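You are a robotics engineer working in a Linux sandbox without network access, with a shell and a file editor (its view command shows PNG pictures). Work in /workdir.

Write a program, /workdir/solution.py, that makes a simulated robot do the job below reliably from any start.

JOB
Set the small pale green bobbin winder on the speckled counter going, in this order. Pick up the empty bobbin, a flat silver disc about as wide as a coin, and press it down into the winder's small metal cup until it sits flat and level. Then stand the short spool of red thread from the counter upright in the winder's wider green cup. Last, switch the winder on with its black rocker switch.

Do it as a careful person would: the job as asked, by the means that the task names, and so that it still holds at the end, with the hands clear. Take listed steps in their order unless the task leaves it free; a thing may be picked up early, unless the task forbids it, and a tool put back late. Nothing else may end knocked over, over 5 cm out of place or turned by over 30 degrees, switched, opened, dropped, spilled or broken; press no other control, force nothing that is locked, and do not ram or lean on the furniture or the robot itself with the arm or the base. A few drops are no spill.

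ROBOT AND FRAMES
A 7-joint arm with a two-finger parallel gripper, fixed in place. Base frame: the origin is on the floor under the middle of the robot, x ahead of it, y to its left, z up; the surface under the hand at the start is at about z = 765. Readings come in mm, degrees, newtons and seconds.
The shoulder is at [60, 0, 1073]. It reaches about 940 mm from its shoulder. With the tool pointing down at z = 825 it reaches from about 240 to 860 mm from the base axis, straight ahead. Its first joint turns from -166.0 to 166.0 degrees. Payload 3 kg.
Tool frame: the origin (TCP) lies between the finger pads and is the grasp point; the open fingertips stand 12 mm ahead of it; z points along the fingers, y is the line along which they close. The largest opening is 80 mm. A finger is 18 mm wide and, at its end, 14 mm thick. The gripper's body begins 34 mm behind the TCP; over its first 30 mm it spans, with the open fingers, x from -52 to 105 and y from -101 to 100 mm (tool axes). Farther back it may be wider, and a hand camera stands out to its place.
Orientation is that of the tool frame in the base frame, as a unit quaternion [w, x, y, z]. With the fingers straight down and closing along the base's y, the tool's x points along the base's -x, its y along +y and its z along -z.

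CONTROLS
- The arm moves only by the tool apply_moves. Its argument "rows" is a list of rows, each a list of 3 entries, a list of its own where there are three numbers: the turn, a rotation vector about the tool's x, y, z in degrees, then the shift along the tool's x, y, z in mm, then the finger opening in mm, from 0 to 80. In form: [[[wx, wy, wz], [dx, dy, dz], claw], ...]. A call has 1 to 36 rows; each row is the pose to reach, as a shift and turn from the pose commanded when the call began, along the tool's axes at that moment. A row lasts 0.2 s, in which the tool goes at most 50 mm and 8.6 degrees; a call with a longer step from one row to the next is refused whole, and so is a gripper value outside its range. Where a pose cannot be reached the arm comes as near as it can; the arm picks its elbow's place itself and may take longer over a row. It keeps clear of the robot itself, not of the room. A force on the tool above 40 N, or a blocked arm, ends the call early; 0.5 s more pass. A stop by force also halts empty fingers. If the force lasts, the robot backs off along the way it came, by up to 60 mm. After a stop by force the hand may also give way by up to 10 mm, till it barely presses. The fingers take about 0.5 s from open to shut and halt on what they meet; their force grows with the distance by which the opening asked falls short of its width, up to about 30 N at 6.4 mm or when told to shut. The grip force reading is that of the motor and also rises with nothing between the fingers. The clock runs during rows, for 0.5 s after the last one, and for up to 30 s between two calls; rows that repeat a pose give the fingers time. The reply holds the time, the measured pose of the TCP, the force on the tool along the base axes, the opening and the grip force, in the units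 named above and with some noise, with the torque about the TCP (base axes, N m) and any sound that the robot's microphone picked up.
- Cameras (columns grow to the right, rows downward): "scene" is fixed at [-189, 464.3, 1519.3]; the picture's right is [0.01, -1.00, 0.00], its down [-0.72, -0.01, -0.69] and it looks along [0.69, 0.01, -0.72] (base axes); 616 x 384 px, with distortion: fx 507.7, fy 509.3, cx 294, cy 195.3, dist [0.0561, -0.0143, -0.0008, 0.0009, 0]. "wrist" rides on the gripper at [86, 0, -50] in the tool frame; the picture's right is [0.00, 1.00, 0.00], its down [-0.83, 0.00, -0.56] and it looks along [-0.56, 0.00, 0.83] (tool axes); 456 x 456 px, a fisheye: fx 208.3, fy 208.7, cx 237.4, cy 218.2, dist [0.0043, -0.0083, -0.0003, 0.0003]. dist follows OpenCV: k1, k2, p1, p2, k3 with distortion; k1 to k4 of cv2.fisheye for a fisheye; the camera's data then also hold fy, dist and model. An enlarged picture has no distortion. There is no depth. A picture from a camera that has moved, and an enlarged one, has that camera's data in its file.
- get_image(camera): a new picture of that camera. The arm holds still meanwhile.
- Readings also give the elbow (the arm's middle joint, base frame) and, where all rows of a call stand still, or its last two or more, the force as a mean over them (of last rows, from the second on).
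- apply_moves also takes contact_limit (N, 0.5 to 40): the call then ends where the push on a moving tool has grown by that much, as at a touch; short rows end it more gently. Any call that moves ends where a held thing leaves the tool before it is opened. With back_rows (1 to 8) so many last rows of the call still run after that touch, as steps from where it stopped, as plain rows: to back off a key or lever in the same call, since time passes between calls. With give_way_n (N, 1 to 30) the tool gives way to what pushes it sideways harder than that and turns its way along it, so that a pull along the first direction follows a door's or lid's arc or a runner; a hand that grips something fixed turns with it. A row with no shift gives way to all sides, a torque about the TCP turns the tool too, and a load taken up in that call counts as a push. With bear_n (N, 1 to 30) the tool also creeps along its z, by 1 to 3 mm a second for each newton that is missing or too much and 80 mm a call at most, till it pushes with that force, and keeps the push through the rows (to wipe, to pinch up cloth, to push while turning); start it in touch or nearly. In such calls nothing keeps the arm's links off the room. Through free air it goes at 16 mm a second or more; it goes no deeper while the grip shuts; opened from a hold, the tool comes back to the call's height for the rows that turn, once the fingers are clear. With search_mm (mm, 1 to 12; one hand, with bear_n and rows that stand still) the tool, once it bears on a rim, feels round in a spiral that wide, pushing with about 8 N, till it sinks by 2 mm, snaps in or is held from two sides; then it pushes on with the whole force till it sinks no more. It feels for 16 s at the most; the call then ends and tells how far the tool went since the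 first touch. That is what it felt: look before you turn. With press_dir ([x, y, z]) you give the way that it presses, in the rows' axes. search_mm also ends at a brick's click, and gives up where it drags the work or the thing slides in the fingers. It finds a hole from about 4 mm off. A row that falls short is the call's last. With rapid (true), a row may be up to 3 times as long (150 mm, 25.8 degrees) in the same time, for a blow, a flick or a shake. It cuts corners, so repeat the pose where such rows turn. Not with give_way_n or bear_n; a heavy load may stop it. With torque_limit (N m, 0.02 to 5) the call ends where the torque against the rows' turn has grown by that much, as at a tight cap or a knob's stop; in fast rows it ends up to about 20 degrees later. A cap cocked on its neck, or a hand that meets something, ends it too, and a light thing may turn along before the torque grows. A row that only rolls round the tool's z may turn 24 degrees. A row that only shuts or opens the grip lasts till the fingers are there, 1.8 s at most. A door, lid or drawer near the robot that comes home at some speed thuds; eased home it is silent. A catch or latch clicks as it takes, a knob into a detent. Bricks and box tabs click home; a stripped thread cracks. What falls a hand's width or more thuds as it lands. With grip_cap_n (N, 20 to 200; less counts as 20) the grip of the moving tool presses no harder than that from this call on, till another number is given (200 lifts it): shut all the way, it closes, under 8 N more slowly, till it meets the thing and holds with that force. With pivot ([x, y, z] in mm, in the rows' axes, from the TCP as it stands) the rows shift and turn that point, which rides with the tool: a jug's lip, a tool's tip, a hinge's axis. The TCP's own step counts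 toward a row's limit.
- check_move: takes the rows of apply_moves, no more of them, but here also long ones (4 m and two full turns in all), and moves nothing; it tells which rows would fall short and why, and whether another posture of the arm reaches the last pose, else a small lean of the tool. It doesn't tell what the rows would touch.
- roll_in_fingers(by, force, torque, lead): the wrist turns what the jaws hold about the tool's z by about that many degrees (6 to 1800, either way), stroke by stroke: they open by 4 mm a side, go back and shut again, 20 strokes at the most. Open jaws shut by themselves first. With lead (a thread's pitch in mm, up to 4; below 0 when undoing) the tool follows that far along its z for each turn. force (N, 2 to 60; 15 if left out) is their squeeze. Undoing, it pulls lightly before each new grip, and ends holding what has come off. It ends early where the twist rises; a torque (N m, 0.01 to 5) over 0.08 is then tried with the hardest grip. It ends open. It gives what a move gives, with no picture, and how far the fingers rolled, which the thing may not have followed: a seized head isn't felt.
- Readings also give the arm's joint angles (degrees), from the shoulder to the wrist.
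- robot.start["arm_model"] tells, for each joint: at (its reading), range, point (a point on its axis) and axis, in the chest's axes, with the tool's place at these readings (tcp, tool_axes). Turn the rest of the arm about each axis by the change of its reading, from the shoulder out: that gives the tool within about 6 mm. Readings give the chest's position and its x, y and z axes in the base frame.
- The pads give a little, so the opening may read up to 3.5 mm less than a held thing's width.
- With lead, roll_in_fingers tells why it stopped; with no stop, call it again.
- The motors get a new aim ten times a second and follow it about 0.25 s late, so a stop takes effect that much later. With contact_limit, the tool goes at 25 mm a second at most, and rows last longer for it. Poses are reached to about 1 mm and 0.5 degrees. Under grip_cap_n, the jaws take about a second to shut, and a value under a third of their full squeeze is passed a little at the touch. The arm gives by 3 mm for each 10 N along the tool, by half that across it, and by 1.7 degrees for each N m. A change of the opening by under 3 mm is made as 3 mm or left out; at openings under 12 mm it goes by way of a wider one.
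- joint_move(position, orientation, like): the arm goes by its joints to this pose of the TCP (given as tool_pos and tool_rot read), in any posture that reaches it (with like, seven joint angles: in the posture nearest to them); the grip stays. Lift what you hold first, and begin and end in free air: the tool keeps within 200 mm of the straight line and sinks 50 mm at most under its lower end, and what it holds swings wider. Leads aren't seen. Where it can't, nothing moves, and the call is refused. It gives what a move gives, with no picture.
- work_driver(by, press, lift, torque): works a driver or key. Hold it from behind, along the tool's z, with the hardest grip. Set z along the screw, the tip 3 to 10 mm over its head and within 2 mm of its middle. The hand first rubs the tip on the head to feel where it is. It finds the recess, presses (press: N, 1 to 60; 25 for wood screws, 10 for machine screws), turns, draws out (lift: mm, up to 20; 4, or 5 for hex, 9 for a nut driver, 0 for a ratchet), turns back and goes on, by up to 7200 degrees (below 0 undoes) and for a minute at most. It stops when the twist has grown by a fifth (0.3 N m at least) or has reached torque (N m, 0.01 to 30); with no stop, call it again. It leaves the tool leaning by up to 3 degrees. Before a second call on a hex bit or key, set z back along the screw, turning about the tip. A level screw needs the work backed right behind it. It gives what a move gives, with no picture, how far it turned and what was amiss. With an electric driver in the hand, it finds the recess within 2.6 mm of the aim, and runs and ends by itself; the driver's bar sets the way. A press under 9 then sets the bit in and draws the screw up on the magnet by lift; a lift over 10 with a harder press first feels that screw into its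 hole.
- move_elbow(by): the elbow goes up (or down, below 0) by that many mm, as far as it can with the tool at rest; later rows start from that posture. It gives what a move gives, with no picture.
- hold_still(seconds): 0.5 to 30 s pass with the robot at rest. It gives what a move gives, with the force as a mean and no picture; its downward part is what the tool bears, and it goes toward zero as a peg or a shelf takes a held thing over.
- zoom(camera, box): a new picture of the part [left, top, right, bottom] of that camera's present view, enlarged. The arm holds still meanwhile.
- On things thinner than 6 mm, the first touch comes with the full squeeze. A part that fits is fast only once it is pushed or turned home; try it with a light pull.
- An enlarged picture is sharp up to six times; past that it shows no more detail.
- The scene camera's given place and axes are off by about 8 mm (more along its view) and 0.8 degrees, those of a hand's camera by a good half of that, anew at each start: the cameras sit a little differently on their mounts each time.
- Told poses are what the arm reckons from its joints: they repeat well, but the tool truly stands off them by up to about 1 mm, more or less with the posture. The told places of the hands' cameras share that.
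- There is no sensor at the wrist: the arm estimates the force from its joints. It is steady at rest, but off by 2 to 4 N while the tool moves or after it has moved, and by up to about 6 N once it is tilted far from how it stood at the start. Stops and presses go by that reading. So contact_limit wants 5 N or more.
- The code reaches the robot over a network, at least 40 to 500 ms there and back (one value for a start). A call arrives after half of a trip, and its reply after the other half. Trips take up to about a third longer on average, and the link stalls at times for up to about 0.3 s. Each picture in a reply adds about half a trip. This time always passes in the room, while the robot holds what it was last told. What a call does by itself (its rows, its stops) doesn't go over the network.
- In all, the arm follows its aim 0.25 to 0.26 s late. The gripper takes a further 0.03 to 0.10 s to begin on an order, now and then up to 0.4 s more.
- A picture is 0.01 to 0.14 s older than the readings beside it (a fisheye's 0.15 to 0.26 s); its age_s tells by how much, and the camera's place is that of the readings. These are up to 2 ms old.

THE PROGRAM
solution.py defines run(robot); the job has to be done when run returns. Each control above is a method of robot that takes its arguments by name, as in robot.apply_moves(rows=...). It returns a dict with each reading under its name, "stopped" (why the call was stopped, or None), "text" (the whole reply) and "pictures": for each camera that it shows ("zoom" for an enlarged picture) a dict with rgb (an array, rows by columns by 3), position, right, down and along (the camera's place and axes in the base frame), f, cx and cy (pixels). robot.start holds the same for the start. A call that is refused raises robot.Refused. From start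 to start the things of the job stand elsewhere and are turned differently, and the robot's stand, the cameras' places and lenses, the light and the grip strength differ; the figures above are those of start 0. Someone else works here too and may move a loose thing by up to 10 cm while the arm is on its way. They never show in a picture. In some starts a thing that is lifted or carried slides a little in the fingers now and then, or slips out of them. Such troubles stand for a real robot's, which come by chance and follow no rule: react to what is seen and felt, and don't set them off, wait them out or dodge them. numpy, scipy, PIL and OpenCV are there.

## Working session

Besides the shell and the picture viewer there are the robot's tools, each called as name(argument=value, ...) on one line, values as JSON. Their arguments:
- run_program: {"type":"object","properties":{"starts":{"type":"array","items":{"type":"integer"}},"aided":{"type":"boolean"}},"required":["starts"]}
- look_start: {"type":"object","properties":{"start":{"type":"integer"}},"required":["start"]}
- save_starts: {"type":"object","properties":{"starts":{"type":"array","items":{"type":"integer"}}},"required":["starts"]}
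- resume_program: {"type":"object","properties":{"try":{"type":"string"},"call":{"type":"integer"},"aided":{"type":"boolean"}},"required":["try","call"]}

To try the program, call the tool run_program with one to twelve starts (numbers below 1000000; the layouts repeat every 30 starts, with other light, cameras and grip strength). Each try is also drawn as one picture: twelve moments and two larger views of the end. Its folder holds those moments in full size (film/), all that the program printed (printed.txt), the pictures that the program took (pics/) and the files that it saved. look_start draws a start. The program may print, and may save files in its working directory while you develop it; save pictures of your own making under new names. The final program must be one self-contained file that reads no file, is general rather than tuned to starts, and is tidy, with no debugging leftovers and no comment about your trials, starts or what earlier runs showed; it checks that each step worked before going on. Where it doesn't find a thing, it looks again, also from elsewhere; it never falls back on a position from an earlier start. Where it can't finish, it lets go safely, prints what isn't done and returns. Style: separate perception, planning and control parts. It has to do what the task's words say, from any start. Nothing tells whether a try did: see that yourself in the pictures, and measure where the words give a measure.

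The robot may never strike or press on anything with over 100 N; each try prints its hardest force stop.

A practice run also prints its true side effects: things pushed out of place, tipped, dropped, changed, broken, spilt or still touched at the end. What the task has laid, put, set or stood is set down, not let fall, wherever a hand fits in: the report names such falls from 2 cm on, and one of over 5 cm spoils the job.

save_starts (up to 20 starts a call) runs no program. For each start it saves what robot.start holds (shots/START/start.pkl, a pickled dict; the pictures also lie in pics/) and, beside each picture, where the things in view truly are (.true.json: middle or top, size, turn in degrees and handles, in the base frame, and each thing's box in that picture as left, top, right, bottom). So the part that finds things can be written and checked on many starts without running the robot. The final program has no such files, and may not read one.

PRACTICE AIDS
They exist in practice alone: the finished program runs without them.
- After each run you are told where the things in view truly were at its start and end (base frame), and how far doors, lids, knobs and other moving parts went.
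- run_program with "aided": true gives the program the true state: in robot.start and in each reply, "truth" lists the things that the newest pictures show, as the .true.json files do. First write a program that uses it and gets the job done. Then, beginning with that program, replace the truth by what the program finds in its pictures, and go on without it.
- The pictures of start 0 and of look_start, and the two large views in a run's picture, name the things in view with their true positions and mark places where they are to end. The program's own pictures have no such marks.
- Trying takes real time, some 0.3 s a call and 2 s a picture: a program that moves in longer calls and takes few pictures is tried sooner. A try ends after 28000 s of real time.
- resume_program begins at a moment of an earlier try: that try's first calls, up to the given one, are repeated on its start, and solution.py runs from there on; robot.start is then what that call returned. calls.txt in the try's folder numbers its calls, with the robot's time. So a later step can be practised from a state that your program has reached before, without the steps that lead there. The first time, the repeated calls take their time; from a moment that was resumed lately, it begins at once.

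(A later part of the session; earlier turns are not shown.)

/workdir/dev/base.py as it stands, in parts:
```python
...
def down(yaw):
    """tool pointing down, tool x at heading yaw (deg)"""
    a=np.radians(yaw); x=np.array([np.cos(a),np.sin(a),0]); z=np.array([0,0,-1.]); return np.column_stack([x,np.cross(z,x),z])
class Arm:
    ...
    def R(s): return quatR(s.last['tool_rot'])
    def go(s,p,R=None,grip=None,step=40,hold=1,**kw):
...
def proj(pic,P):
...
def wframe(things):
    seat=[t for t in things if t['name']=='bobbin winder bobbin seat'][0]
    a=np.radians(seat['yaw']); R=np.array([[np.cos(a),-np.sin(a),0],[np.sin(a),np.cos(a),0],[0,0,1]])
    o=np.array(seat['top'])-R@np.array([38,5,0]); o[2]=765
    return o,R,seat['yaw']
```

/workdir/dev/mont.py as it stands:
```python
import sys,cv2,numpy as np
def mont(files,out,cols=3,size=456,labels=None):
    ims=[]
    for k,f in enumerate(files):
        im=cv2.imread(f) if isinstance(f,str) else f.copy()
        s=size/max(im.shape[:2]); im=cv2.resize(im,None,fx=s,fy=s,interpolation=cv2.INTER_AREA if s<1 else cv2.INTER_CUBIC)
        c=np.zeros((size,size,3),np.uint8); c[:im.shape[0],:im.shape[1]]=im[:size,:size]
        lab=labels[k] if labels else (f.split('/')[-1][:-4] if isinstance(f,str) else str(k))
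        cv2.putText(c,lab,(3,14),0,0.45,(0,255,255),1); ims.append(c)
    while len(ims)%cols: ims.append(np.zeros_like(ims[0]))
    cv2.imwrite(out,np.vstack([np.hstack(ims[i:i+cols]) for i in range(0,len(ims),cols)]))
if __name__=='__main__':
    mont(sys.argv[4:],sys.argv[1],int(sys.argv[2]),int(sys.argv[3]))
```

View /workdir/v.png

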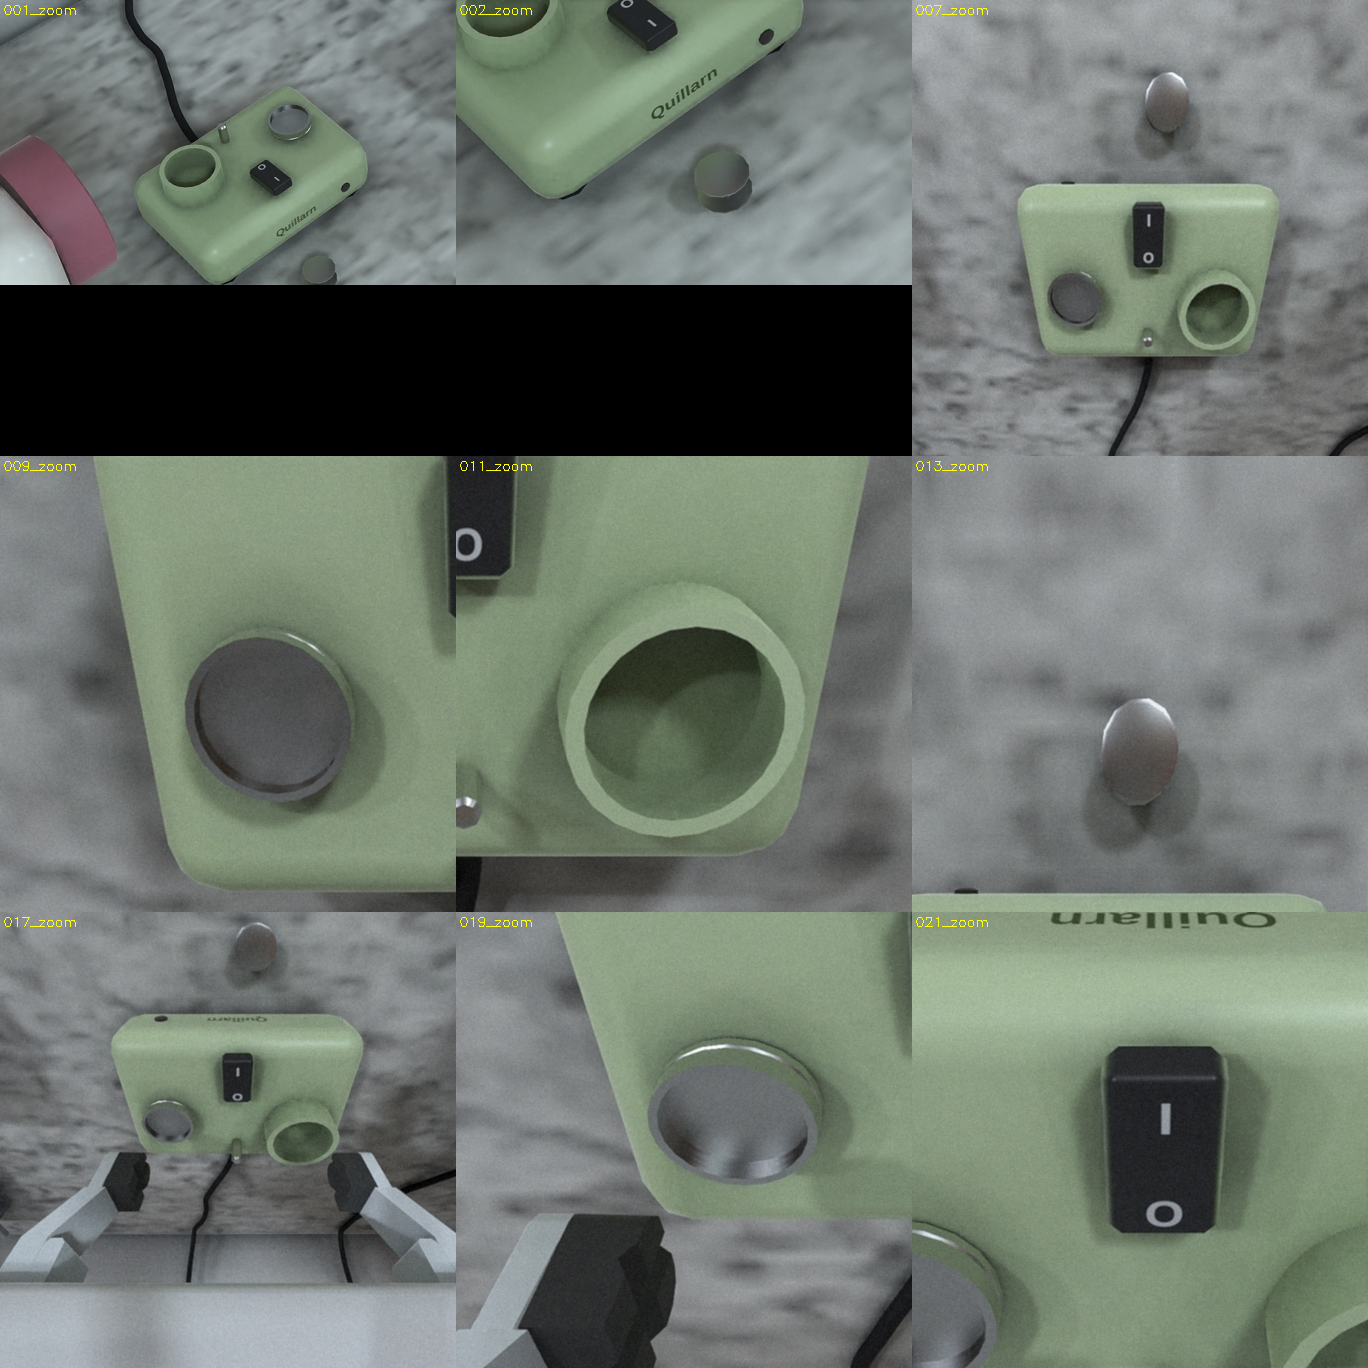

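```bash
cd /workdir; cat dev/base.py > solution.py; cat >> solution.py <<'E'
def run(robot):
    a=Arm(robot); tr=robot.start['truth']
    o,RW,yaw=wframe(tr); W=lambda *p:o+RW@np.array(p,float)
    log=[('start',robot.start)]
    def g(name,cam='wrist'):
        r=robot.get_image(camera=cam); log.append((name,r)); return r['pictures'][cam]
    def z(pic,P,half,name,cam='wrist'):
        u,v=proj(pic,P)[0]
        r=robot.zoom(camera=cam,box=[int(u-half),int(v-half),int(u+half),int(v+half)]); log.append((name,r))
    def tilt(y,t): return down(yaw+y)@Rot.from_euler('y',t,degrees=True).as_matrix()
    bob=np.array(tr[0]['centre']); sp=np.array(tr[2]['centre'])
    a.go(W(20,-250,330),down(yaw-90))
    for k,(p,y,t) in enumerate([((20,-250,300),-90,0),((20,-150,200),-90,0),((20,-250,200),-30,0),((20,-280,160),10,0),((20,-300,120),-45,-25),((20,-250,200),-150,0),((40,-250,130),-180,0),((20,-40,130),-170,0),((20,-20,130),-130,0),((0,20,130),-90,0),((0,0,130),-50,0),((20,-20,130),-10,0)]):
        a.go(W(*p),tilt(y,t),hold=2); pic=g(f'v{k}')
        if k>=7:
            z(pic,W(38,5,48),45,f'v{k}m'); z(pic,W(-35,10,55),50,f'v{k}g'); z(pic,W(0,0,48),90,f'v{k}a')
        if k in(3,8,10): 
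            ps=g(f'v{k}s','scene'); z(ps,a.p+[0,0,60],90,f'v{k}sz','scene')
        if k==3: z(pic,sp,40,'spool')
    pickle.dump(log,open('log.pkl','wb'))
E
```

```text
(no output)
```

run_program(starts=[7], aided=true)

```text
start 7: the program ran to its end; ended at 38 s after 47 calls; force stops 0; side effects: none; picture: runs/004_start7/film.png
truly, at the start (base frame, mm): empty bobbin middle [380.0, 325.0, 771.0], turned -4.0 degrees; bobbin winder bobbin seat top [765.0, 132.0, 811.0], turned -90.0 degrees; thread spool middle [381.0, -9.0, 786.0], turned -31.0 degrees; bobbin winder spool holder top [770.0, 205.0, 808.0], turned -90.0 degrees; bobbin winder power switch middle [735.0, 170.0, 813.0], turned to -7.0 degrees (shut -7.0, open 7.0); sewing machine handwheel middle [660.0, 326.0, 985.0], turned to 0.0 degrees (shut 0.0, open 360.0); sewing machine stitch dial middle [590.0, 405.0, 915.0], turned to 0.0 degrees (shut 0.0, open 70.0); thread spool middle [670.0, 450.0, 1071.0], turned 0.0 degrees; thread spool middle [510.0, 100.0, 786.0], turned 0.0 degrees; sewing machine power switch middle [660.0, 335.0, 805.0], turned to -7.0 degrees (shut -7.0, open 7.0); sewing machine middle [673.0, 540.0, 915.0], turned -90.0 degrees
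truly, at the end (base frame, mm): empty bobbin middle [380.0, 325.0, 771.0], turned -4.0 degrees; bobbin winder bobbin seat top [765.0, 132.0, 811.0], turned -90.0 degrees; thread spool middle [381.0, -9.0, 786.0], turned -31.0 degrees; bobbin winder spool holder top [770.0, 205.0, 808.0], turned -90.0 degrees; bobbin winder power switch middle [735.0, 170.0, 813.0], turned to -7.0 degrees (shut -7.0, open 7.0); bobbin winder spindle cup middle [765.0, 132.0, 811.0], turned to 0.0 degrees (shut 0.0, open 360.0); bobbin winder middle [760.0, 170.0, 794.0], turned -90.0 degrees; laminator reverse button middle [700.0, -45.0, 858.0], slid to -0.0 (shut 0.0, open 3.0); sewing machine handwheel middle [660.0, 326.0, 985.0], turned to 0.0 degrees (shut 0.0, open 360.0); sewing machine power switch middle [660.0, 335.0, 805.0], turned to -7.0 degrees (shut -7.0, open 7.0); bobbin winder cord middle [938.0, 138.0, 796.0]; thread spool middle [510.0, 100.0, 786.0], turned 0.0 degrees; bobbin winder plug middle [1016.0, 120.0, 925.0], turned -90.0 degrees; sewing machine cord middle [935.0, 333.0, 796.0]; sewing machine stitch dial middle [590.0, 405.0, 915.0], turned to 0.0 degrees (shut 0.0, open 70.0); sewing machine plug middle [1016.0, 300.0, 925.0], turned -90.0 degrees
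truly, parts that move: bobbin winder power switch turns from -7 (shut) to 7 (open) degrees: -7 at the start, -7 to -7 on the way, -7 at the end; sewing machine handwheel turns from 0 (shut) to 360 (open) degrees: 0 at the start, 0 to 0 on the way, 0 at the end; sewing machine stitch dial turns from 0 (shut) to 70 (open) degrees: 0 at the start, 0 to 0 on the way, 0 at the end; sewing machine power switch turns from -7 (shut) to 7 (open) degrees: -7 at the start, -7 to -7 on the way, -7 at the end; laminator reverse button slides from 0 (shut) to 3 (open) mm: -0 at the start, -0 to -0 on the way, -0 at the end; bobbin winder spindle cup turns from 0 (shut) to 360 (open) degrees: 0 at the start, 0 to 0 on the way, 0 at the end
go [ 510.  150. 1095.] -> [510.4, 149.5, 1095.1] None [0.1, 0.7, 0.0] 79.9 0.0 [31.2, -13.9, -12.1, 130.0, -3.2, 63.6, 20.8] []
go [ 510.  150. 1065.] -> [509.7, 150.2, 1065.6] None [1.6, -1.1, 0.4] 79.9 0.1 [31.0, -12.4, -12.0, 133.0, -3.0, 59.1, 20.7] []
go [610. 150. 965.] -> [610.2, 149.4, 964.5] None [1.7, 1.1, 0.9] 79.9 0.0 [28.5, 11.4, -13.6, 120.9, 3.6, 48.1, 12.7] []
go [510. 150. 965.] -> [510.0, 151.7, 965.2] None [2.3, -0.3, 0.1] 79.9 0.0 [28.0, -3.7, -9.4, 140.2, -0.9, 43.4, -40.4] []
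go [480. 150. 925.] -> [479.6, 150.0, 924.2] None [1.2, -0.5, 1.3] 79.9 0.2 [29.4, -3.3, -9.8, 147.2, -1.0, 35.8, -79.5] []
go [460. 150. 885.] -> [459.9, 149.4, 885.7] None [1.4, -0.3, 1.5] 79.9 0.1 [38.0, 0.0, -9.1, 154.8, 80.1, 6.6, -94.6] []
go [510. 150. 965.] -> [510.4, 150.2, 964.4] None [0.3, 0.8, 0.0] 79.9 0.1 [11.7, -3.5, 6.8, 139.9, 0.4, 43.7, 78.0] []
go [510. 130. 895.] -> [509.8, 130.0, 895.3] None [0.7, 1.0, 1.0] 79.9 0.1 [10.4, 4.1, 5.6, 143.5, -0.2, 32.4, 106.3] []
go [720. 150. 895.] -> [720.1, 149.6, 894.9] None [-0.6, 0.3, 1.2] 79.9 0.1 [12.5, 33.8, 0.3, 96.9, -0.3, 49.4, 93.1] []
go [740. 150. 895.] -> [740.1, 150.3, 895.3] None [1.9, 1.0, 1.7] 79.9 0.0 [6.8, 37.2, 6.9, 91.4, -5.5, 51.7, 55.4] []
go [780. 170. 895.] -> [780.1, 169.8, 894.8] None [-0.4, -0.6, 0.8] 79.9 0.1 [3.6, 46.2, 13.3, 76.7, -11.0, 58.4, 19.0] []
go [760. 170. 895.] -> [759.6, 170.7, 895.8] None [1.9, 1.9, 1.2] 79.9 0.2 [-3.1, 43.6, 21.8, 83.4, -17.9, 56.4, -16.8] []
go [740. 150. 895.] -> [739.7, 149.3, 894.3] None [2.2, 1.5, 0.9] 79.9 0.1 [-11.0, 40.9, 28.6, 90.9, -22.9, 54.0, -54.6] []
```

```bash
cd /workdir; python3 - <<'E'
import pickle,sys
sys.path.insert(0,'dev')
from mont import mont
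log=dict(pickle.load(open('runs/004_start7/log.pkl','rb')))
n=['v0','v1','v3','v4','v5','v7','v3sz','v8sz','spool']
mont([list(log[k]['pictures'].values())[0]['rgb'][:,:,::-1] for k in n],'v.png',3,456,n)
print(log['v0'].keys())
E
```

```text
dict_keys(['stopped', 'text', 'taken', 'truth', 'pictures'])
```

View /workdir/v.png

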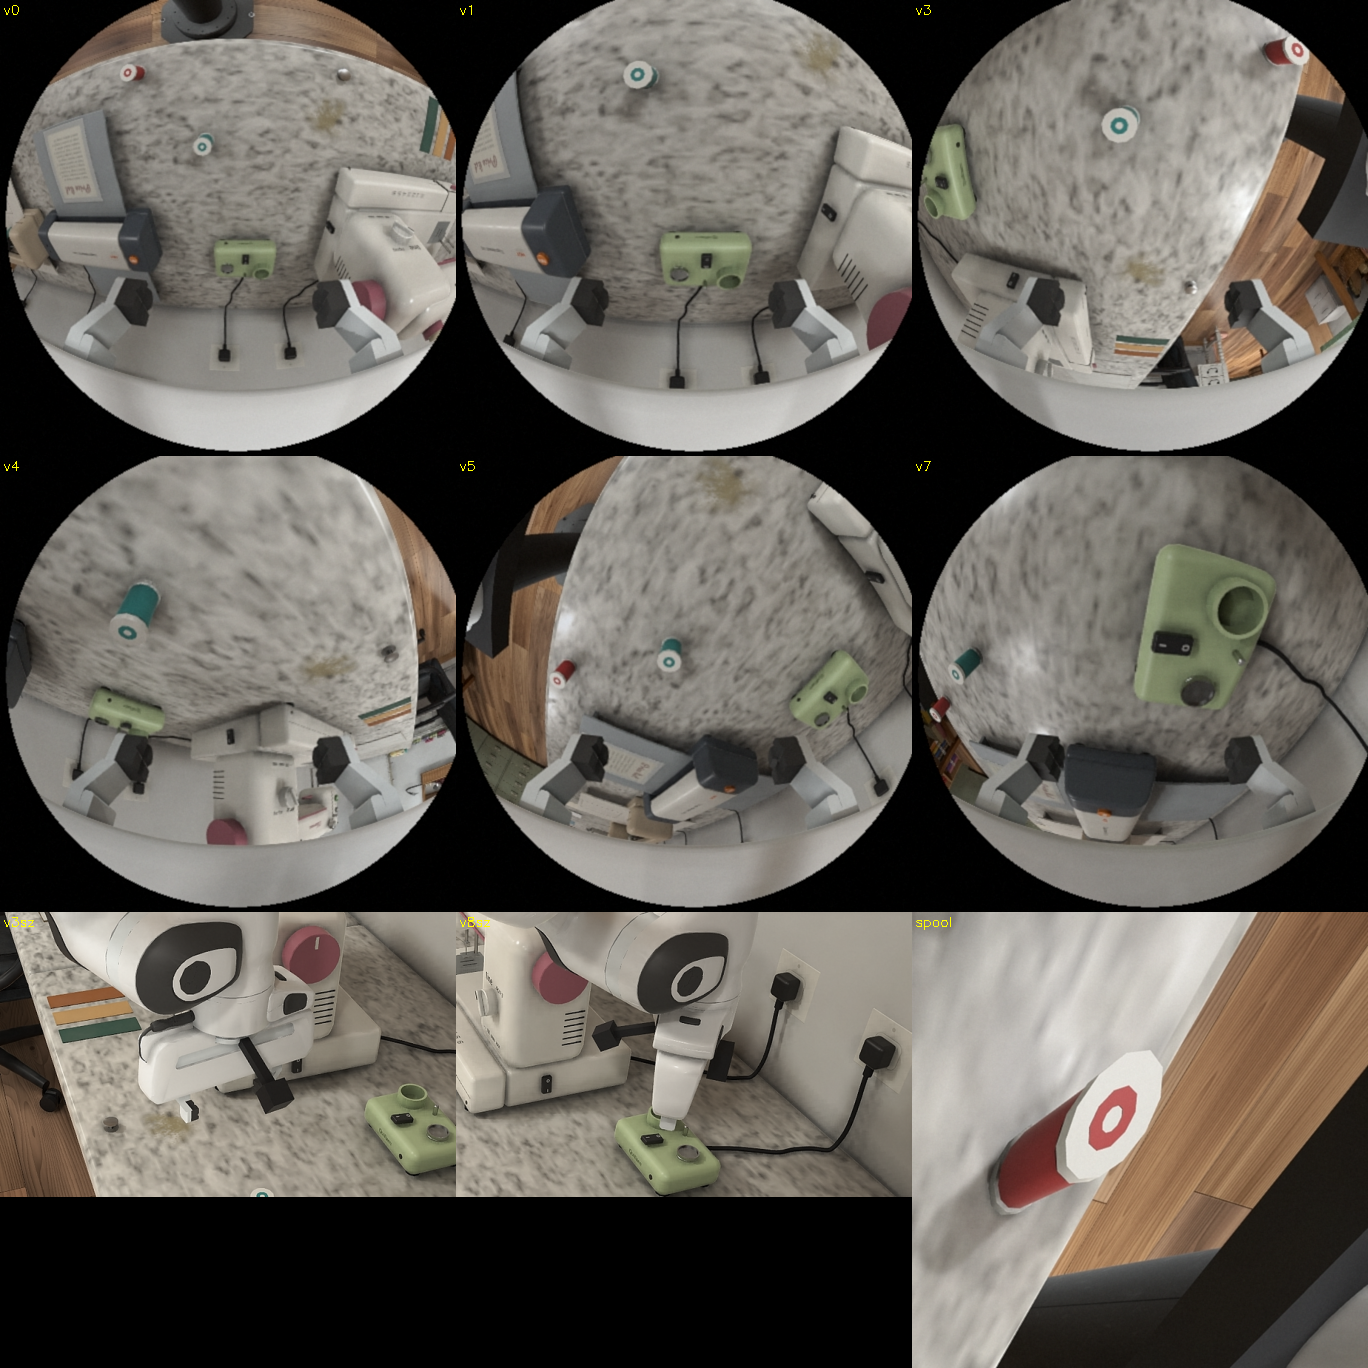

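```bash
cd /workdir; cat > dev/calib_test.py <<'E'
import pickle,sys,numpy as np,cv2,time
sys.path.insert(0,'dev')
from base import *
from scipy.optimize import least_squares
class View:
    def __init__(s,pic,mount=np.zeros(6),dk=np.zeros(3)):
        s.pic=pic; s.rgb=pic['rgb']
        A=np.column_stack([pic['right'],pic['down'],pic['along']]); U,_,Vt=np.linalg.svd(A); A=U@Vt
        s.C=pic['position']+A@mount[:3]; s.R=A@Rot.from_rotvec(np.radians(mount[3:6])).as_matrix()
        s.f=np.array([pic['f'],pic.get('fy',pic['f'])])*(1+dk[0]/100); s.c=np.array([pic['cx'],pic['cy']])+dk[1:]
        s.model=pic.get('model'); s.k=pic.get('dist')
    def project(s,P):
        q=(P-s.C)@s.R
        if s.model=='fisheye':
            r=np.hypot(q[...,0],q[...,1])+1e-9; t=np.arctan2(r,q[...,2]); k=s.k; t2=t*t
            g=t*(1+t2*(k[0]+t2*(k[1]+t2*(k[2]+t2*k[3]))))/r
            xy=q[...,:2]*g[...,None]
        else: xy=q[...,:2]/q[...,2:]
        return xy*s.f+s.c
    def rays(s,uv):
        xy=(uv-s.c)/s.f
        if s.model=='fisheye':
            d=np.hypot(xy[...,0],xy[...,1])+1e-9; t=d.copy(); k=s.k
            for _ in range(6):
                t2=t*t; t=d/(1+t2*(k[0]+t2*(k[1]+t2*(k[2]+t2*k[3]))))
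            q=np.concatenate([xy*(np.sin(t)/d)[...,None],np.cos(t)[...,None]],-1)
        else: q=np.concatenate([xy,np.ones(xy.shape[:-1]+(1,))],-1)
        return q@s.R.T
    def on_plane(s,uv,z):
        d=s.rays(uv); return s.C+d*((z-s.C[2])/d[...,2])[...,None]
    def ortho(s,o,RW,xs,ys,z):
        X,Y=np.meshgrid(xs,ys); P=o+np.stack([X,Y,np.full_like(X,z)],-1)@RW.T
        uv=s.project(P).astype(np.float32)
        return cv2.remap(s.rgb,uv[...,0],uv[...,1],cv2.INTER_CUBIC),uv,P
def matches(views,o,RW,search):
    xs=np.arange(-160,180,1.); ys=np.arange(-410,200,1.); O=[]
    for v in views:
        im,uv,P=v.ortho(o,RW,xs,ys,0.)
        g=np.log(im.astype(np.float32).mean(2)+5); g=cv2.GaussianBlur(g,(0,0),1.2)-cv2.GaussianBlur(g,(0,0),5)
        d=P-v.C; dist=np.linalg.norm(d,axis=2)
        ok=(np.hypot(*(uv-v.c).transpose(2,0,1))<205)&(uv[...,1]<265)&(-d[...,2]/dist>0.6)
        X,Y=np.meshgrid(xs,ys); ok&=~((abs(X)<80)&(abs(Y)<70))
        O.append((g,cv2.erode(ok.astype(np.uint8),np.ones((35,35),np.uint8),borderValue=0)))
    M=[]; h=16
    for i in range(len(views)):
        for j in range(i+1,len(views)):
            for r in range(h+search,len(ys)-h-search-1,22):
                for c in range(h+search,len(xs)-h-search-1,22):
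                    if not(O[i][1][r,c] and O[j][1][r,c]): continue
                    s=cv2.matchTemplate(O[j][0][r-h-search:r+h+search+1,c-h-search:c+h+search+1],O[i][0][r-h:r+h+1,c-h:c+h+1],cv2.TM_CCOEFF_NORMED)
                    _,m,_,(a,b)=cv2.minMaxLoc(s)
                    if m<0.8 or min(a,b)==0 or max(a,b)==2*search: continue
                    w=s[b-1:b+2,a-1:a+2]; gx=(w[1,2]-w[1,0])/2; gy=(w[2,1]-w[0,1])/2
                    H=np.array([[w[1,2]+w[1,0]-2*w[1,1],(w[2,2]+w[0,0]-w[0,2]-w[2,0])/4],[0,w[2,1]+w[0,1]-2*w[1,1]]]); H[1,0]=H[0,1]
                    e=-np.linalg.solve(H,[gx,gy])
                    if abs(e).max()>1: continue
                    p=o+RW@[xs[c],ys[r],0]; q=p+RW@[a-search+e[0],b-search+e[1],0]
                    M.append((i,j,*views[i].project(p),*views[j].project(q)))
    return np.array(M)
def solve(pics,M,mode,x0=None):
    def res(x):
        V=[View(p,x[:6],x[7:10] if mode>=2 else np.zeros(3)) for p in pics]; z=765+(x[6] if mode>=1 else 0)
        A=np.zeros((len(M),3));B=A.copy()
        for k,v in enumerate(V):
            m=M[:,0]==k; A[m]=v.on_plane(M[m,2:4],z); m=M[:,1]==k; B[m]=v.on_plane(M[m,4:6],z)
        return np.concatenate([(A-B)[:,:2].ravel(),x*0.01])
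    r=least_squares(res,np.zeros(10),loss='soft_l1',f_scale=0.3)
    return r.x,r.fun[:-10].reshape(-1,2)
if __name__=='__main__':
    log=dict(pickle.load(open('runs/004_start7/log.pkl','rb'))); o,RW,yaw=wframe(log['start']['truth'])
    pics=[log[f'v{k}']['pictures']['wrist'] for k in range(12)]
    t=time.time();M=matches([View(p) for p in pics],o,RW,12); print(len(M),time.time()-t)
    x,r=solve(pics,M,0); print(x.round(2),np.median(abs(r)))
    M=matches([View(p,x) for p in pics],o,RW,3); print(len(M))
    for mode in range(3):
        x,r=solve(pics,M,mode); print(mode,x.round(2),np.median(abs(r)))
        if mode==0:
          for i in range(12):
            print(i,' '.join('%5.1f,%4.1f'%tuple(np.median(r[(M[:,0]==i)&(M[:,1]==j)],0)) if ((M[:,0]==i)&(M[:,1]==j)).sum()>3 else '    .     ' for j in range(12)))
    for sub in([0,1,2],[0,2,5],[2,3,5,6],[7,8,9,10,11],[0,1,9,7,11],[1,7,11],[0,1,7]):
        m=np.isin(M[:,0],sub)&np.isin(M[:,1],sub); x,r=solve(pics,M[m],0); print(sub,m.sum(),x[:6].round(2),np.median(abs(r)))
E
python3 dev/calib_test.py
```

```text
3149 1.8000719547271729
[ 2.54  2.02  8.58 -0.37  0.1  -0.21  0.    0.    0.    0.  ] 0.19102778665133258
3579
0 [ 2.58  2.04  8.55 -0.37  0.1  -0.22  0.    0.    0.    0.  ] 0.1841039958790276
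0     .       -0.2,-0.1  -0.0,-0.0  -0.0,-0.0   0.1,-0.2   0.0, 0.1   0.0,-0.1  -0.2,-0.2  -0.1, 0.2  -0.4,-0.0   0.2,-0.3   0.1, 0.1
1     .          .       -0.0, 0.1   0.1, 0.1   0.2, 0.1   0.3, 0.0   0.1,-0.0  -0.0,-0.1  -0.1, 0.1  -0.3,-0.2   0.5,-0.4   0.1,-0.0
2     .          .          .       -0.0,-0.1  -0.0,-0.2   0.1, 0.1   0.1,-0.1   0.0,-0.2  -0.1, 0.3  -0.6, 0.1   0.3,-0.4   0.2, 0.1
3     .          .          .          .        0.1,-0.1   0.1, 0.1   0.1,-0.1  -0.1,-0.2  -0.2, 0.2  -0.5,-0.2   0.3,-0.4   0.1, 0.1
4     .          .          .          .          .        0.0, 0.4   0.1, 0.2     .          .          .          .          .     
5     .          .          .          .          .          .       -0.0,-0.2  -0.2, 0.0  -0.1, 0.4  -0.2, 0.2   0.2,-0.1   0.1, 0.4
6     .          .          .          .          .          .          .        0.0, 0.2   0.1, 0.6  -0.1, 0.4   0.4, 0.2   0.4, 0.6
7     .          .          .          .          .          .          .          .       -0.0, 0.4  -0.2, 0.2   0.4,-0.1   0.2, 0.4
8     .          .          .          .          .          .          .          .          .       -0.3,-0.3   0.2,-0.4   0.1,-0.1
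9     .          .          .          .          .          .          .          .          .          .        0.5,-0.4   0.3, 0.0
10     .          .          .          .          .          .          .          .          .          .          .       -0.1, 0.3
11     .          .          .          .          .          .          .          .          .          .          .          .     
1 [ 2.58  2.23  8.32 -0.37  0.1  -0.22  0.29  0.    0.    0.  ] 0.1820240314866055
2 [ 2.63  2.25  8.52 -0.35  0.21 -0.22  0.39 -0.11  0.41 -0.09] 0.1795186640298425
[0, 1, 2] 456 [ 2.38  2.    8.42 -0.39  0.14 -0.23] 0.13856728961810916
[0, 2, 5] 520 [ 1.77  1.97  9.14 -0.34  0.48 -0.83] 0.1295811638666038
[2, 3, 5, 6] 766 [ 2.73  2.24  9.24 -0.28  0.09 -0.27] 0.1338587808346574
[7, 8, 9, 10, 11] 349 [ 2.78  2.32  7.67 -0.34 -0.   -0.14] 0.23053867983629317
[0, 1, 9, 7, 11] 518 [ 2.46  2.01  8.47 -0.39  0.12 -0.24] 0.19350203348479056
[1, 7, 11] 145 [ 2.71  2.3   8.97 -0.32  0.07 -0.31] 0.1454097371986336
[0, 1, 7] 259 [ 2.54  2.02  8.03 -0.4   0.15 -0.17] 0.13311052667420142
```

```bash
cd /workdir; cat > dev/geo1.py <<'E'
from calib_test import *
from mont import mont
log=dict(pickle.load(open('runs/004_start7/log.pkl','rb'))); o,RW,yaw=wframe(log['start']['truth'])
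x=np.array([ 2.58,2.04,8.55,-0.37,0.1,-0.22])
ims=[]
for k in (7,9,11):
    for n,c,z in(('m',(38,5),49.5),('g',(-35,10),58),('a',(0,-20),52)):
        v=View(log[f'v{k}{n}']['pictures']['zoom'],x)
        g=np.arange(-22.8,22.8,0.1)
        im,_,_=v.ortho(o,RW,c[0]+g,c[1]-g,z); im=im[:,:,::-1].copy()
        for t in range(-20,21,5):
            p=int(round((t+22.8)*10)); cv2.line(im,(p,223),(p,233),(0,255,255),1); cv2.line(im,(223,p),(233,p),(0,255,255),1)
        ims.append(im)
mont(ims,'v.png',3,456)
E
python3 dev/geo1.py
```

```text
(no output)
```

View /workdir/v.png

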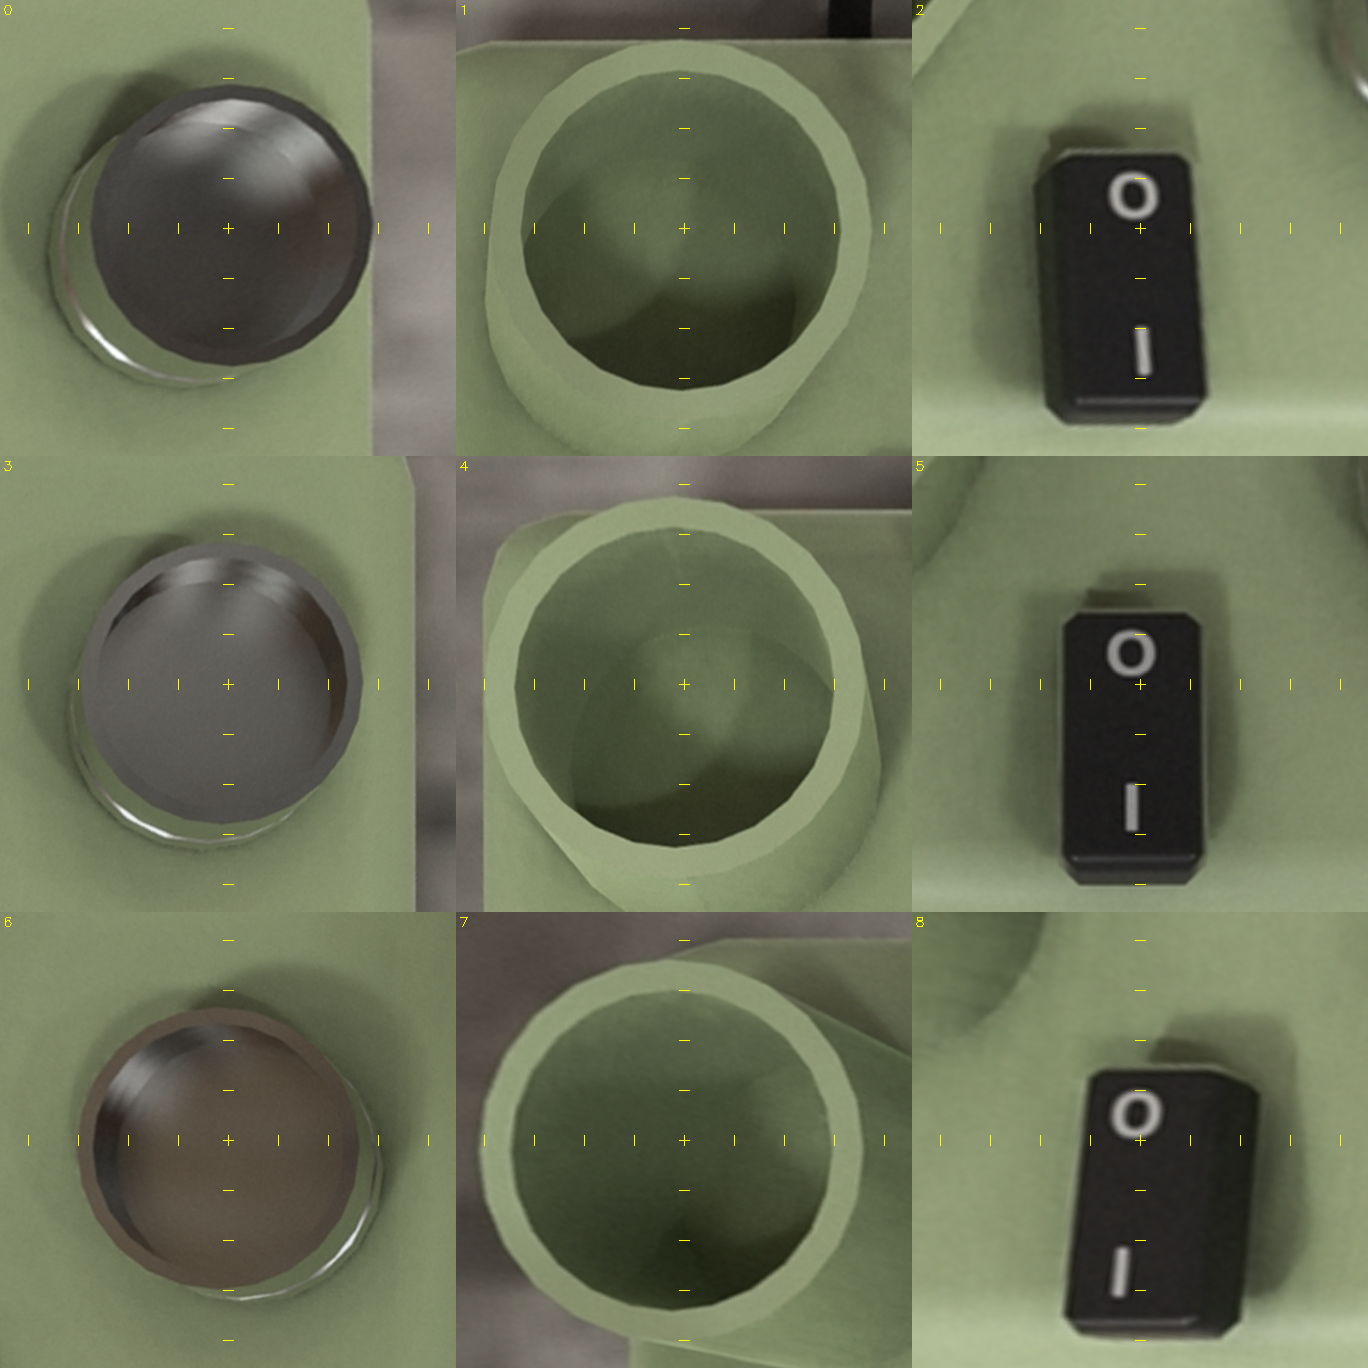

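```bash
cd /workdir; cat > dev/geo2.py <<'E'
from calib_test import *
from mont import mont
import itertools
log=dict(pickle.load(open('runs/004_start7/log.pkl','rb'))); o,RW,yaw=wframe(log['start']['truth'])
x=np.array([ 2.58,2.04,8.55,-0.37,0.1,-0.22])
B=[((-560,-165),(-215,20),(0,65)),((-300,-170),(-165,-35),(0,280)),((-170,-144),(-138,-62),(182,258)),((190,510),(-130,-10),(0,92)),((225,475),(-330,190),(0,33)),((-65,65),(-45,45),(0,43)),((-300,300),(-430,270),(0,0))]
ims=[]
for k in ('v0','v1','v4','v5'):
    v=View(log[k]['pictures']['wrist'],x); im=cv2.resize(v.rgb[:,:,::-1],None,fx=3,fy=3,interpolation=cv2.INTER_CUBIC)
    for b in B:
        C=np.array(list(itertools.product(*b)),float)
        for i,j in itertools.combinations(range(8),2):
            if bin(i^j).count('1')==1:
                P=o+np.linspace(C[i],C[j],30)@RW.T; uv=(v.project(P)+.5)*3-.5
                cv2.polylines(im,[uv.round().astype(np.int32)],False,(0,0,255),1)
    ims.append(im)
cv2.imwrite('v.png',np.vstack([ims[0][50:1080],ims[2][600:1180]]))
E
python3 dev/geo2.py
```

```text
(no output)
```

View /workdir/v.png

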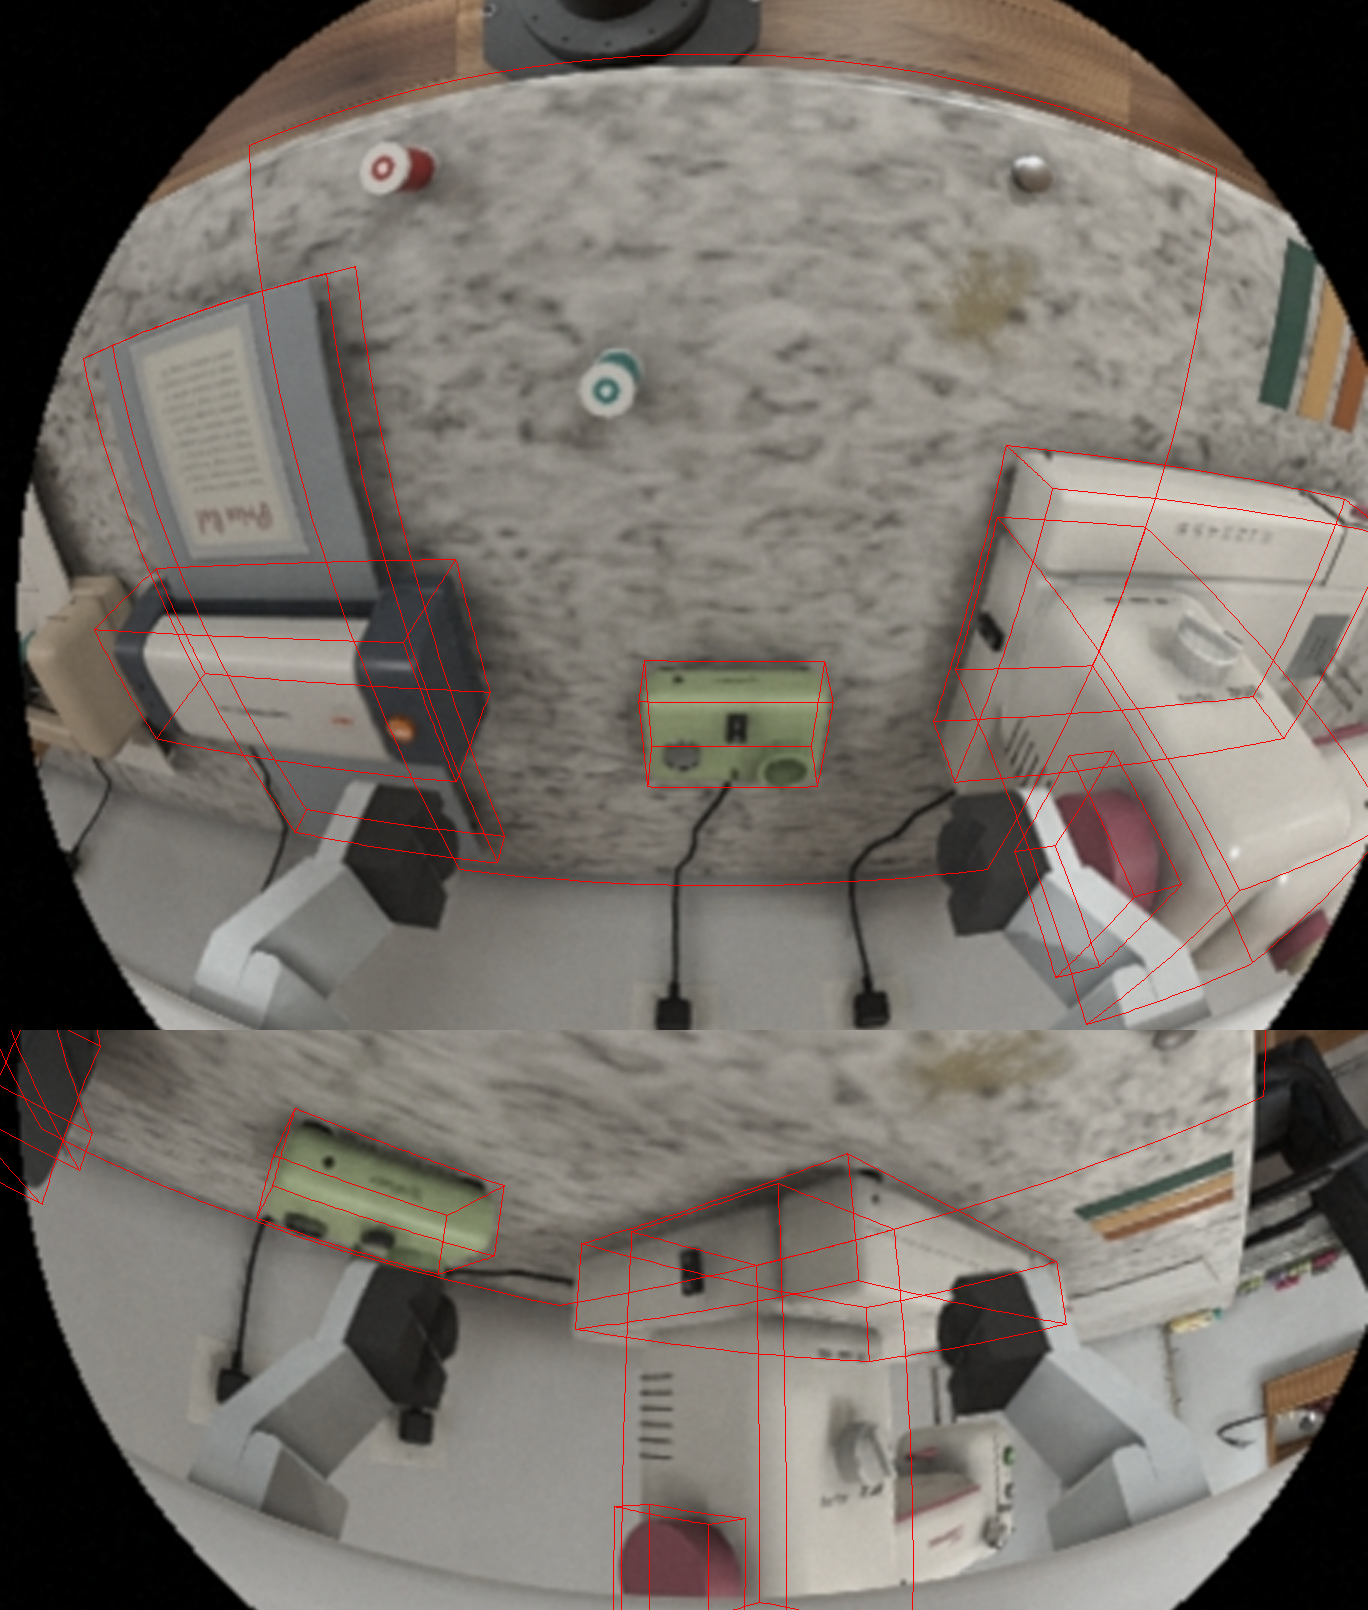

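```bash
cd /workdir; cat > dev/kin.py <<'E'
from base import *
class Kin:
    def __init__(s,start):
        m=start['arm_model']; s.at=np.array(m['at']); s.lim=np.array(m['range']); s.pt=np.array(m['point'])+start['chest position']; s.ax=np.array(m['axis']); s.ax/=np.linalg.norm(s.ax,axis=1)[:,None]
        s.tcp=np.array(m['tcp'])+start['chest position']; s.R0=np.array(m['tool_axes']).T
    def fk(s,q):
        R=np.eye(3); t=np.zeros(3); P=[];A=[]
        for p,a,d in zip(s.pt,s.ax,np.radians(q-s.at)):
            P.append(R@p+t); A.append(R@a); r=cv2.Rodrigues(a*d)[0]
            t=t+R@(p-r@p); R=R@r
        return R@s.tcp+t,R@s.R0,np.array(P),np.array(A)
    def follow(s,q,p1,R1,n=20):
        q=np.array(q,float); p0,R0,_,_=s.fk(q); w=Rot.from_matrix(R0.T@R1).as_rotvec()
        for f in list(np.linspace(0,1,n+1)[1:])+[1,1]:
            p,R,P,A=s.fk(q); J=np.vstack([np.cross(A,p-P).T/1000,A.T])
            e=np.r_[(p0+f*(p1-p0)-p)/1000,Rot.from_matrix(R0@cv2.Rodrigues(w*f)[0]@R.T).as_rotvec()]
            q=q+np.degrees(J.T@np.linalg.solve(J@J.T+1e-5*np.eye(6),e))
        return q
if __name__=='__main__':
    import re
    s=pickle.load(open('shots/7/start.pkl','rb')); K=Kin(s); q=np.array(s['joint angles'])
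    for l in open('runs/004_start7/printed.txt'):
        if l.startswith('go'):
            q1=np.array(eval(re.findall(r'\[[^\]]*\]',l)[3])); p,R,_,_=K.fk(q1); rep=np.array(eval(re.findall(r'\[[^\]]*\]',l)[1]))
            print((p-rep).round(1),q1,(K.follow(q,p,R)-q1).round(1)); q=q1
E
python3 dev/kin.py
```

```text
[ 0.3 -0.3  0.4] [ 31.2 -13.9 -12.1 130.   -3.2  63.6  20.8] [ 1.1 -0.1 -1.  -0.  -0.3  0.   0.2]
[0.4 0.1 0.4] [ 31.  -12.4 -12.  133.   -3.   59.1  20.7] [ 0.2 -0.  -0.2 -0.  -0.1  0.   0. ]
[-0.1  0.6  0. ] [ 28.5  11.4 -13.6 120.9   3.6  48.1  12.7] [ 0.5  0.  -0.5 -0.   0.1  0.  -0.1]
[-0.4 -0.3 -0.5] [ 28.   -3.7  -9.4 140.2  -0.9  43.4 -40.4] [ 0.8 -0.  -0.8 -0.  -0.1  0.   0.1]
[0.4 0.3 0.5] [ 29.4  -3.3  -9.8 147.2  -1.   35.8 -79.5] [ 0.5 -0.  -0.5 -0.  -0.1  0.   0. ]
[ 0.2 -0.1  0.4] [ 38.    0.   -9.1 154.8  80.1   6.6 -94.6] [ 0.9  0.  -0.9 -0.  -0.   0.   0. ]
[0.4 0.2 0.5] [ 11.7  -3.5   6.8 139.9   0.4  43.7  78. ] [ 0.4  0.  -0.4  0.  -0.  -0.   0. ]
[ 0.2 -0.   0.2] [ 10.4   4.1   5.6 143.5  -0.2  32.4 106.3] [ 0.1 -0.  -0.1  0.   0.  -0.  -0. ]
[ 0.2 -0.3 -0.2] [12.5 33.8  0.3 96.9 -0.3 49.4 93.1] [-3.9  0.1  4.5 -0.  -3.3  0.1  2. ]
[-0.4  0.6 -0.5] [ 6.8 37.2  6.9 91.4 -5.5 51.7 55.4] [-0.4  0.   0.4 -0.  -0.3  0.   0.2]
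[-0.3 -0.1 -0.5] [  3.6  46.2  13.3  76.7 -11.   58.4  19. ] [-0.3  0.   0.4 -0.  -0.3  0.   0.1]
[ 0.2 -0.5 -0.6] [ -3.1  43.6  21.8  83.4 -17.9  56.4 -16.8] [ 0.9 -0.3 -1.2  0.   1.  -0.2 -0.5]
[ 0.  -0.4 -0.4] [-11.   40.9  28.6  90.9 -22.9  54.  -54.6] [-0.4  0.1  0.5 -0.  -0.4  0.1  0.2]
```

```bash
cd /workdir; cat dev/base.py > solution.py; cat >> solution.py <<'E'
def run(robot):
    a=Arm(robot); tr=robot.start['truth']
    o,RW,yaw=wframe(tr); W=lambda *p:o+RW@np.array(p,float)
    log=[('start',robot.start)]
    def g(name,cam='wrist'):
        r=robot.get_image(camera=cam); log.append((name,r)); 
        print(name,[ (t['name'],(RW.T@(np.array(t['centre'])-o)).round(1).tolist(),t.get('tilt'),t.get('now')) for t in r['truth'] if 'centre' in t and t['name'] in('empty bobbin','thread spool','bobbin winder power switch','bobbin winder','bobbin winder spindle cup')])
        return r['pictures'][cam]
    def z(name,P=None,half=55,cam='wrist'):
        pic=g(name+'_f',cam); P=a.p if P is None else P
        u,v=proj(pic,P)[0]
        r=robot.zoom(camera=cam,box=[int(u-half),int(v-half),int(u+half),int(v+half)]); log.append((name,r))
    def fine(p,R=None,**kw):
        a.go(p,R,**kw); a.go(p,R)
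    def creep(dz,n):
        for i in range(n):
            a.last=robot.apply_moves(rows=[[[0,0,0],[0,0,dz],a.grip]]*4)
            print('  creep z %.1f'%(a.p[2]-765),a.last['force'],a.last['wrist_torque'],a.last['stopped'],[l for l in a.last['text'].split('\n') if 'sound' in l or 'hear' in l])
            if a.last['force'][2]>22: break
    U=np.array([0,0,1.]); R=down(yaw-90)
    bob=np.array(tr[0]['centre']); sp=np.array(tr[2]['centre'])
    bob[2]=sp[2]=765
    a.go(bob+U*300,R,44); a.go(bob+U*60,R); fine(bob+U*17.5,R); z('b_pre',bob+U*10)
    a.go(a.p,R,0,hold=4); print(a.last['text']); z('b_grasp',bob+U*10)
    a.go(bob+U*90,R); z('b_lift',a.p-U*8)
    a.go(W(38,5,90),R); fine(W(38,5,46+17.5+10),R); z('b_over',a.p-U*14,65)
    a.go(W(38,5,46+17.5+3),R); creep(0.6,14); z('b_in',a.p-U*10)
    a.go(a.p+U*2,R); a.go(a.p,R,40,hold=3); z('b_rel',a.p-U*10); a.go(W(38,5,110),R); z('b_after',W(38,5,55),40)
    a.go(W(38,5,46+11.7+12+3),R,0,hold=3); creep(0.8,14); a.go(W(38,5,120),R); a.go(a.p,R,50); z('b_pressed',W(38,5,55),40)
    a.go(sp+U*120,R,52); fine(sp+U*36,R); z('s_pre',sp+U*25,75)
    a.go(a.p,R,0,hold=4); print(a.last['text']); z('s_grasp',sp+U*25,75)
    a.go(sp+U*120,R); a.go(W(-35,10,120),R); fine(W(-35,10,58+36+5),R); z('s_over',a.p-U*20,75); z('s_scene',a.p+U*120,130,'scene')
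    a.go(W(-35,10,43+36+3),R); creep(0.6,14); a.go(a.p+U*2,R); a.go(a.p,R,45,hold=3); a.go(W(-35,10,130),R); z('s_after',W(-35,10,70),50)
    a.go(W(0,-38,110),R,0); z('k_pre',W(0,-25,50),50); fine(W(0,-38,53+12+4),R); creep(0.7,20); print(a.last['text'])
    a.go(W(0,-38,110),R); z('k_after',W(0,-25,50),50); print(robot.hold_still(seconds=2)['text']); z('end',W(0,0,50),90); z('end2',W(0,0,50),50,'scene')
    pickle.dump(log,open('log.pkl','wb'))
E
```

```text
(no output)
```

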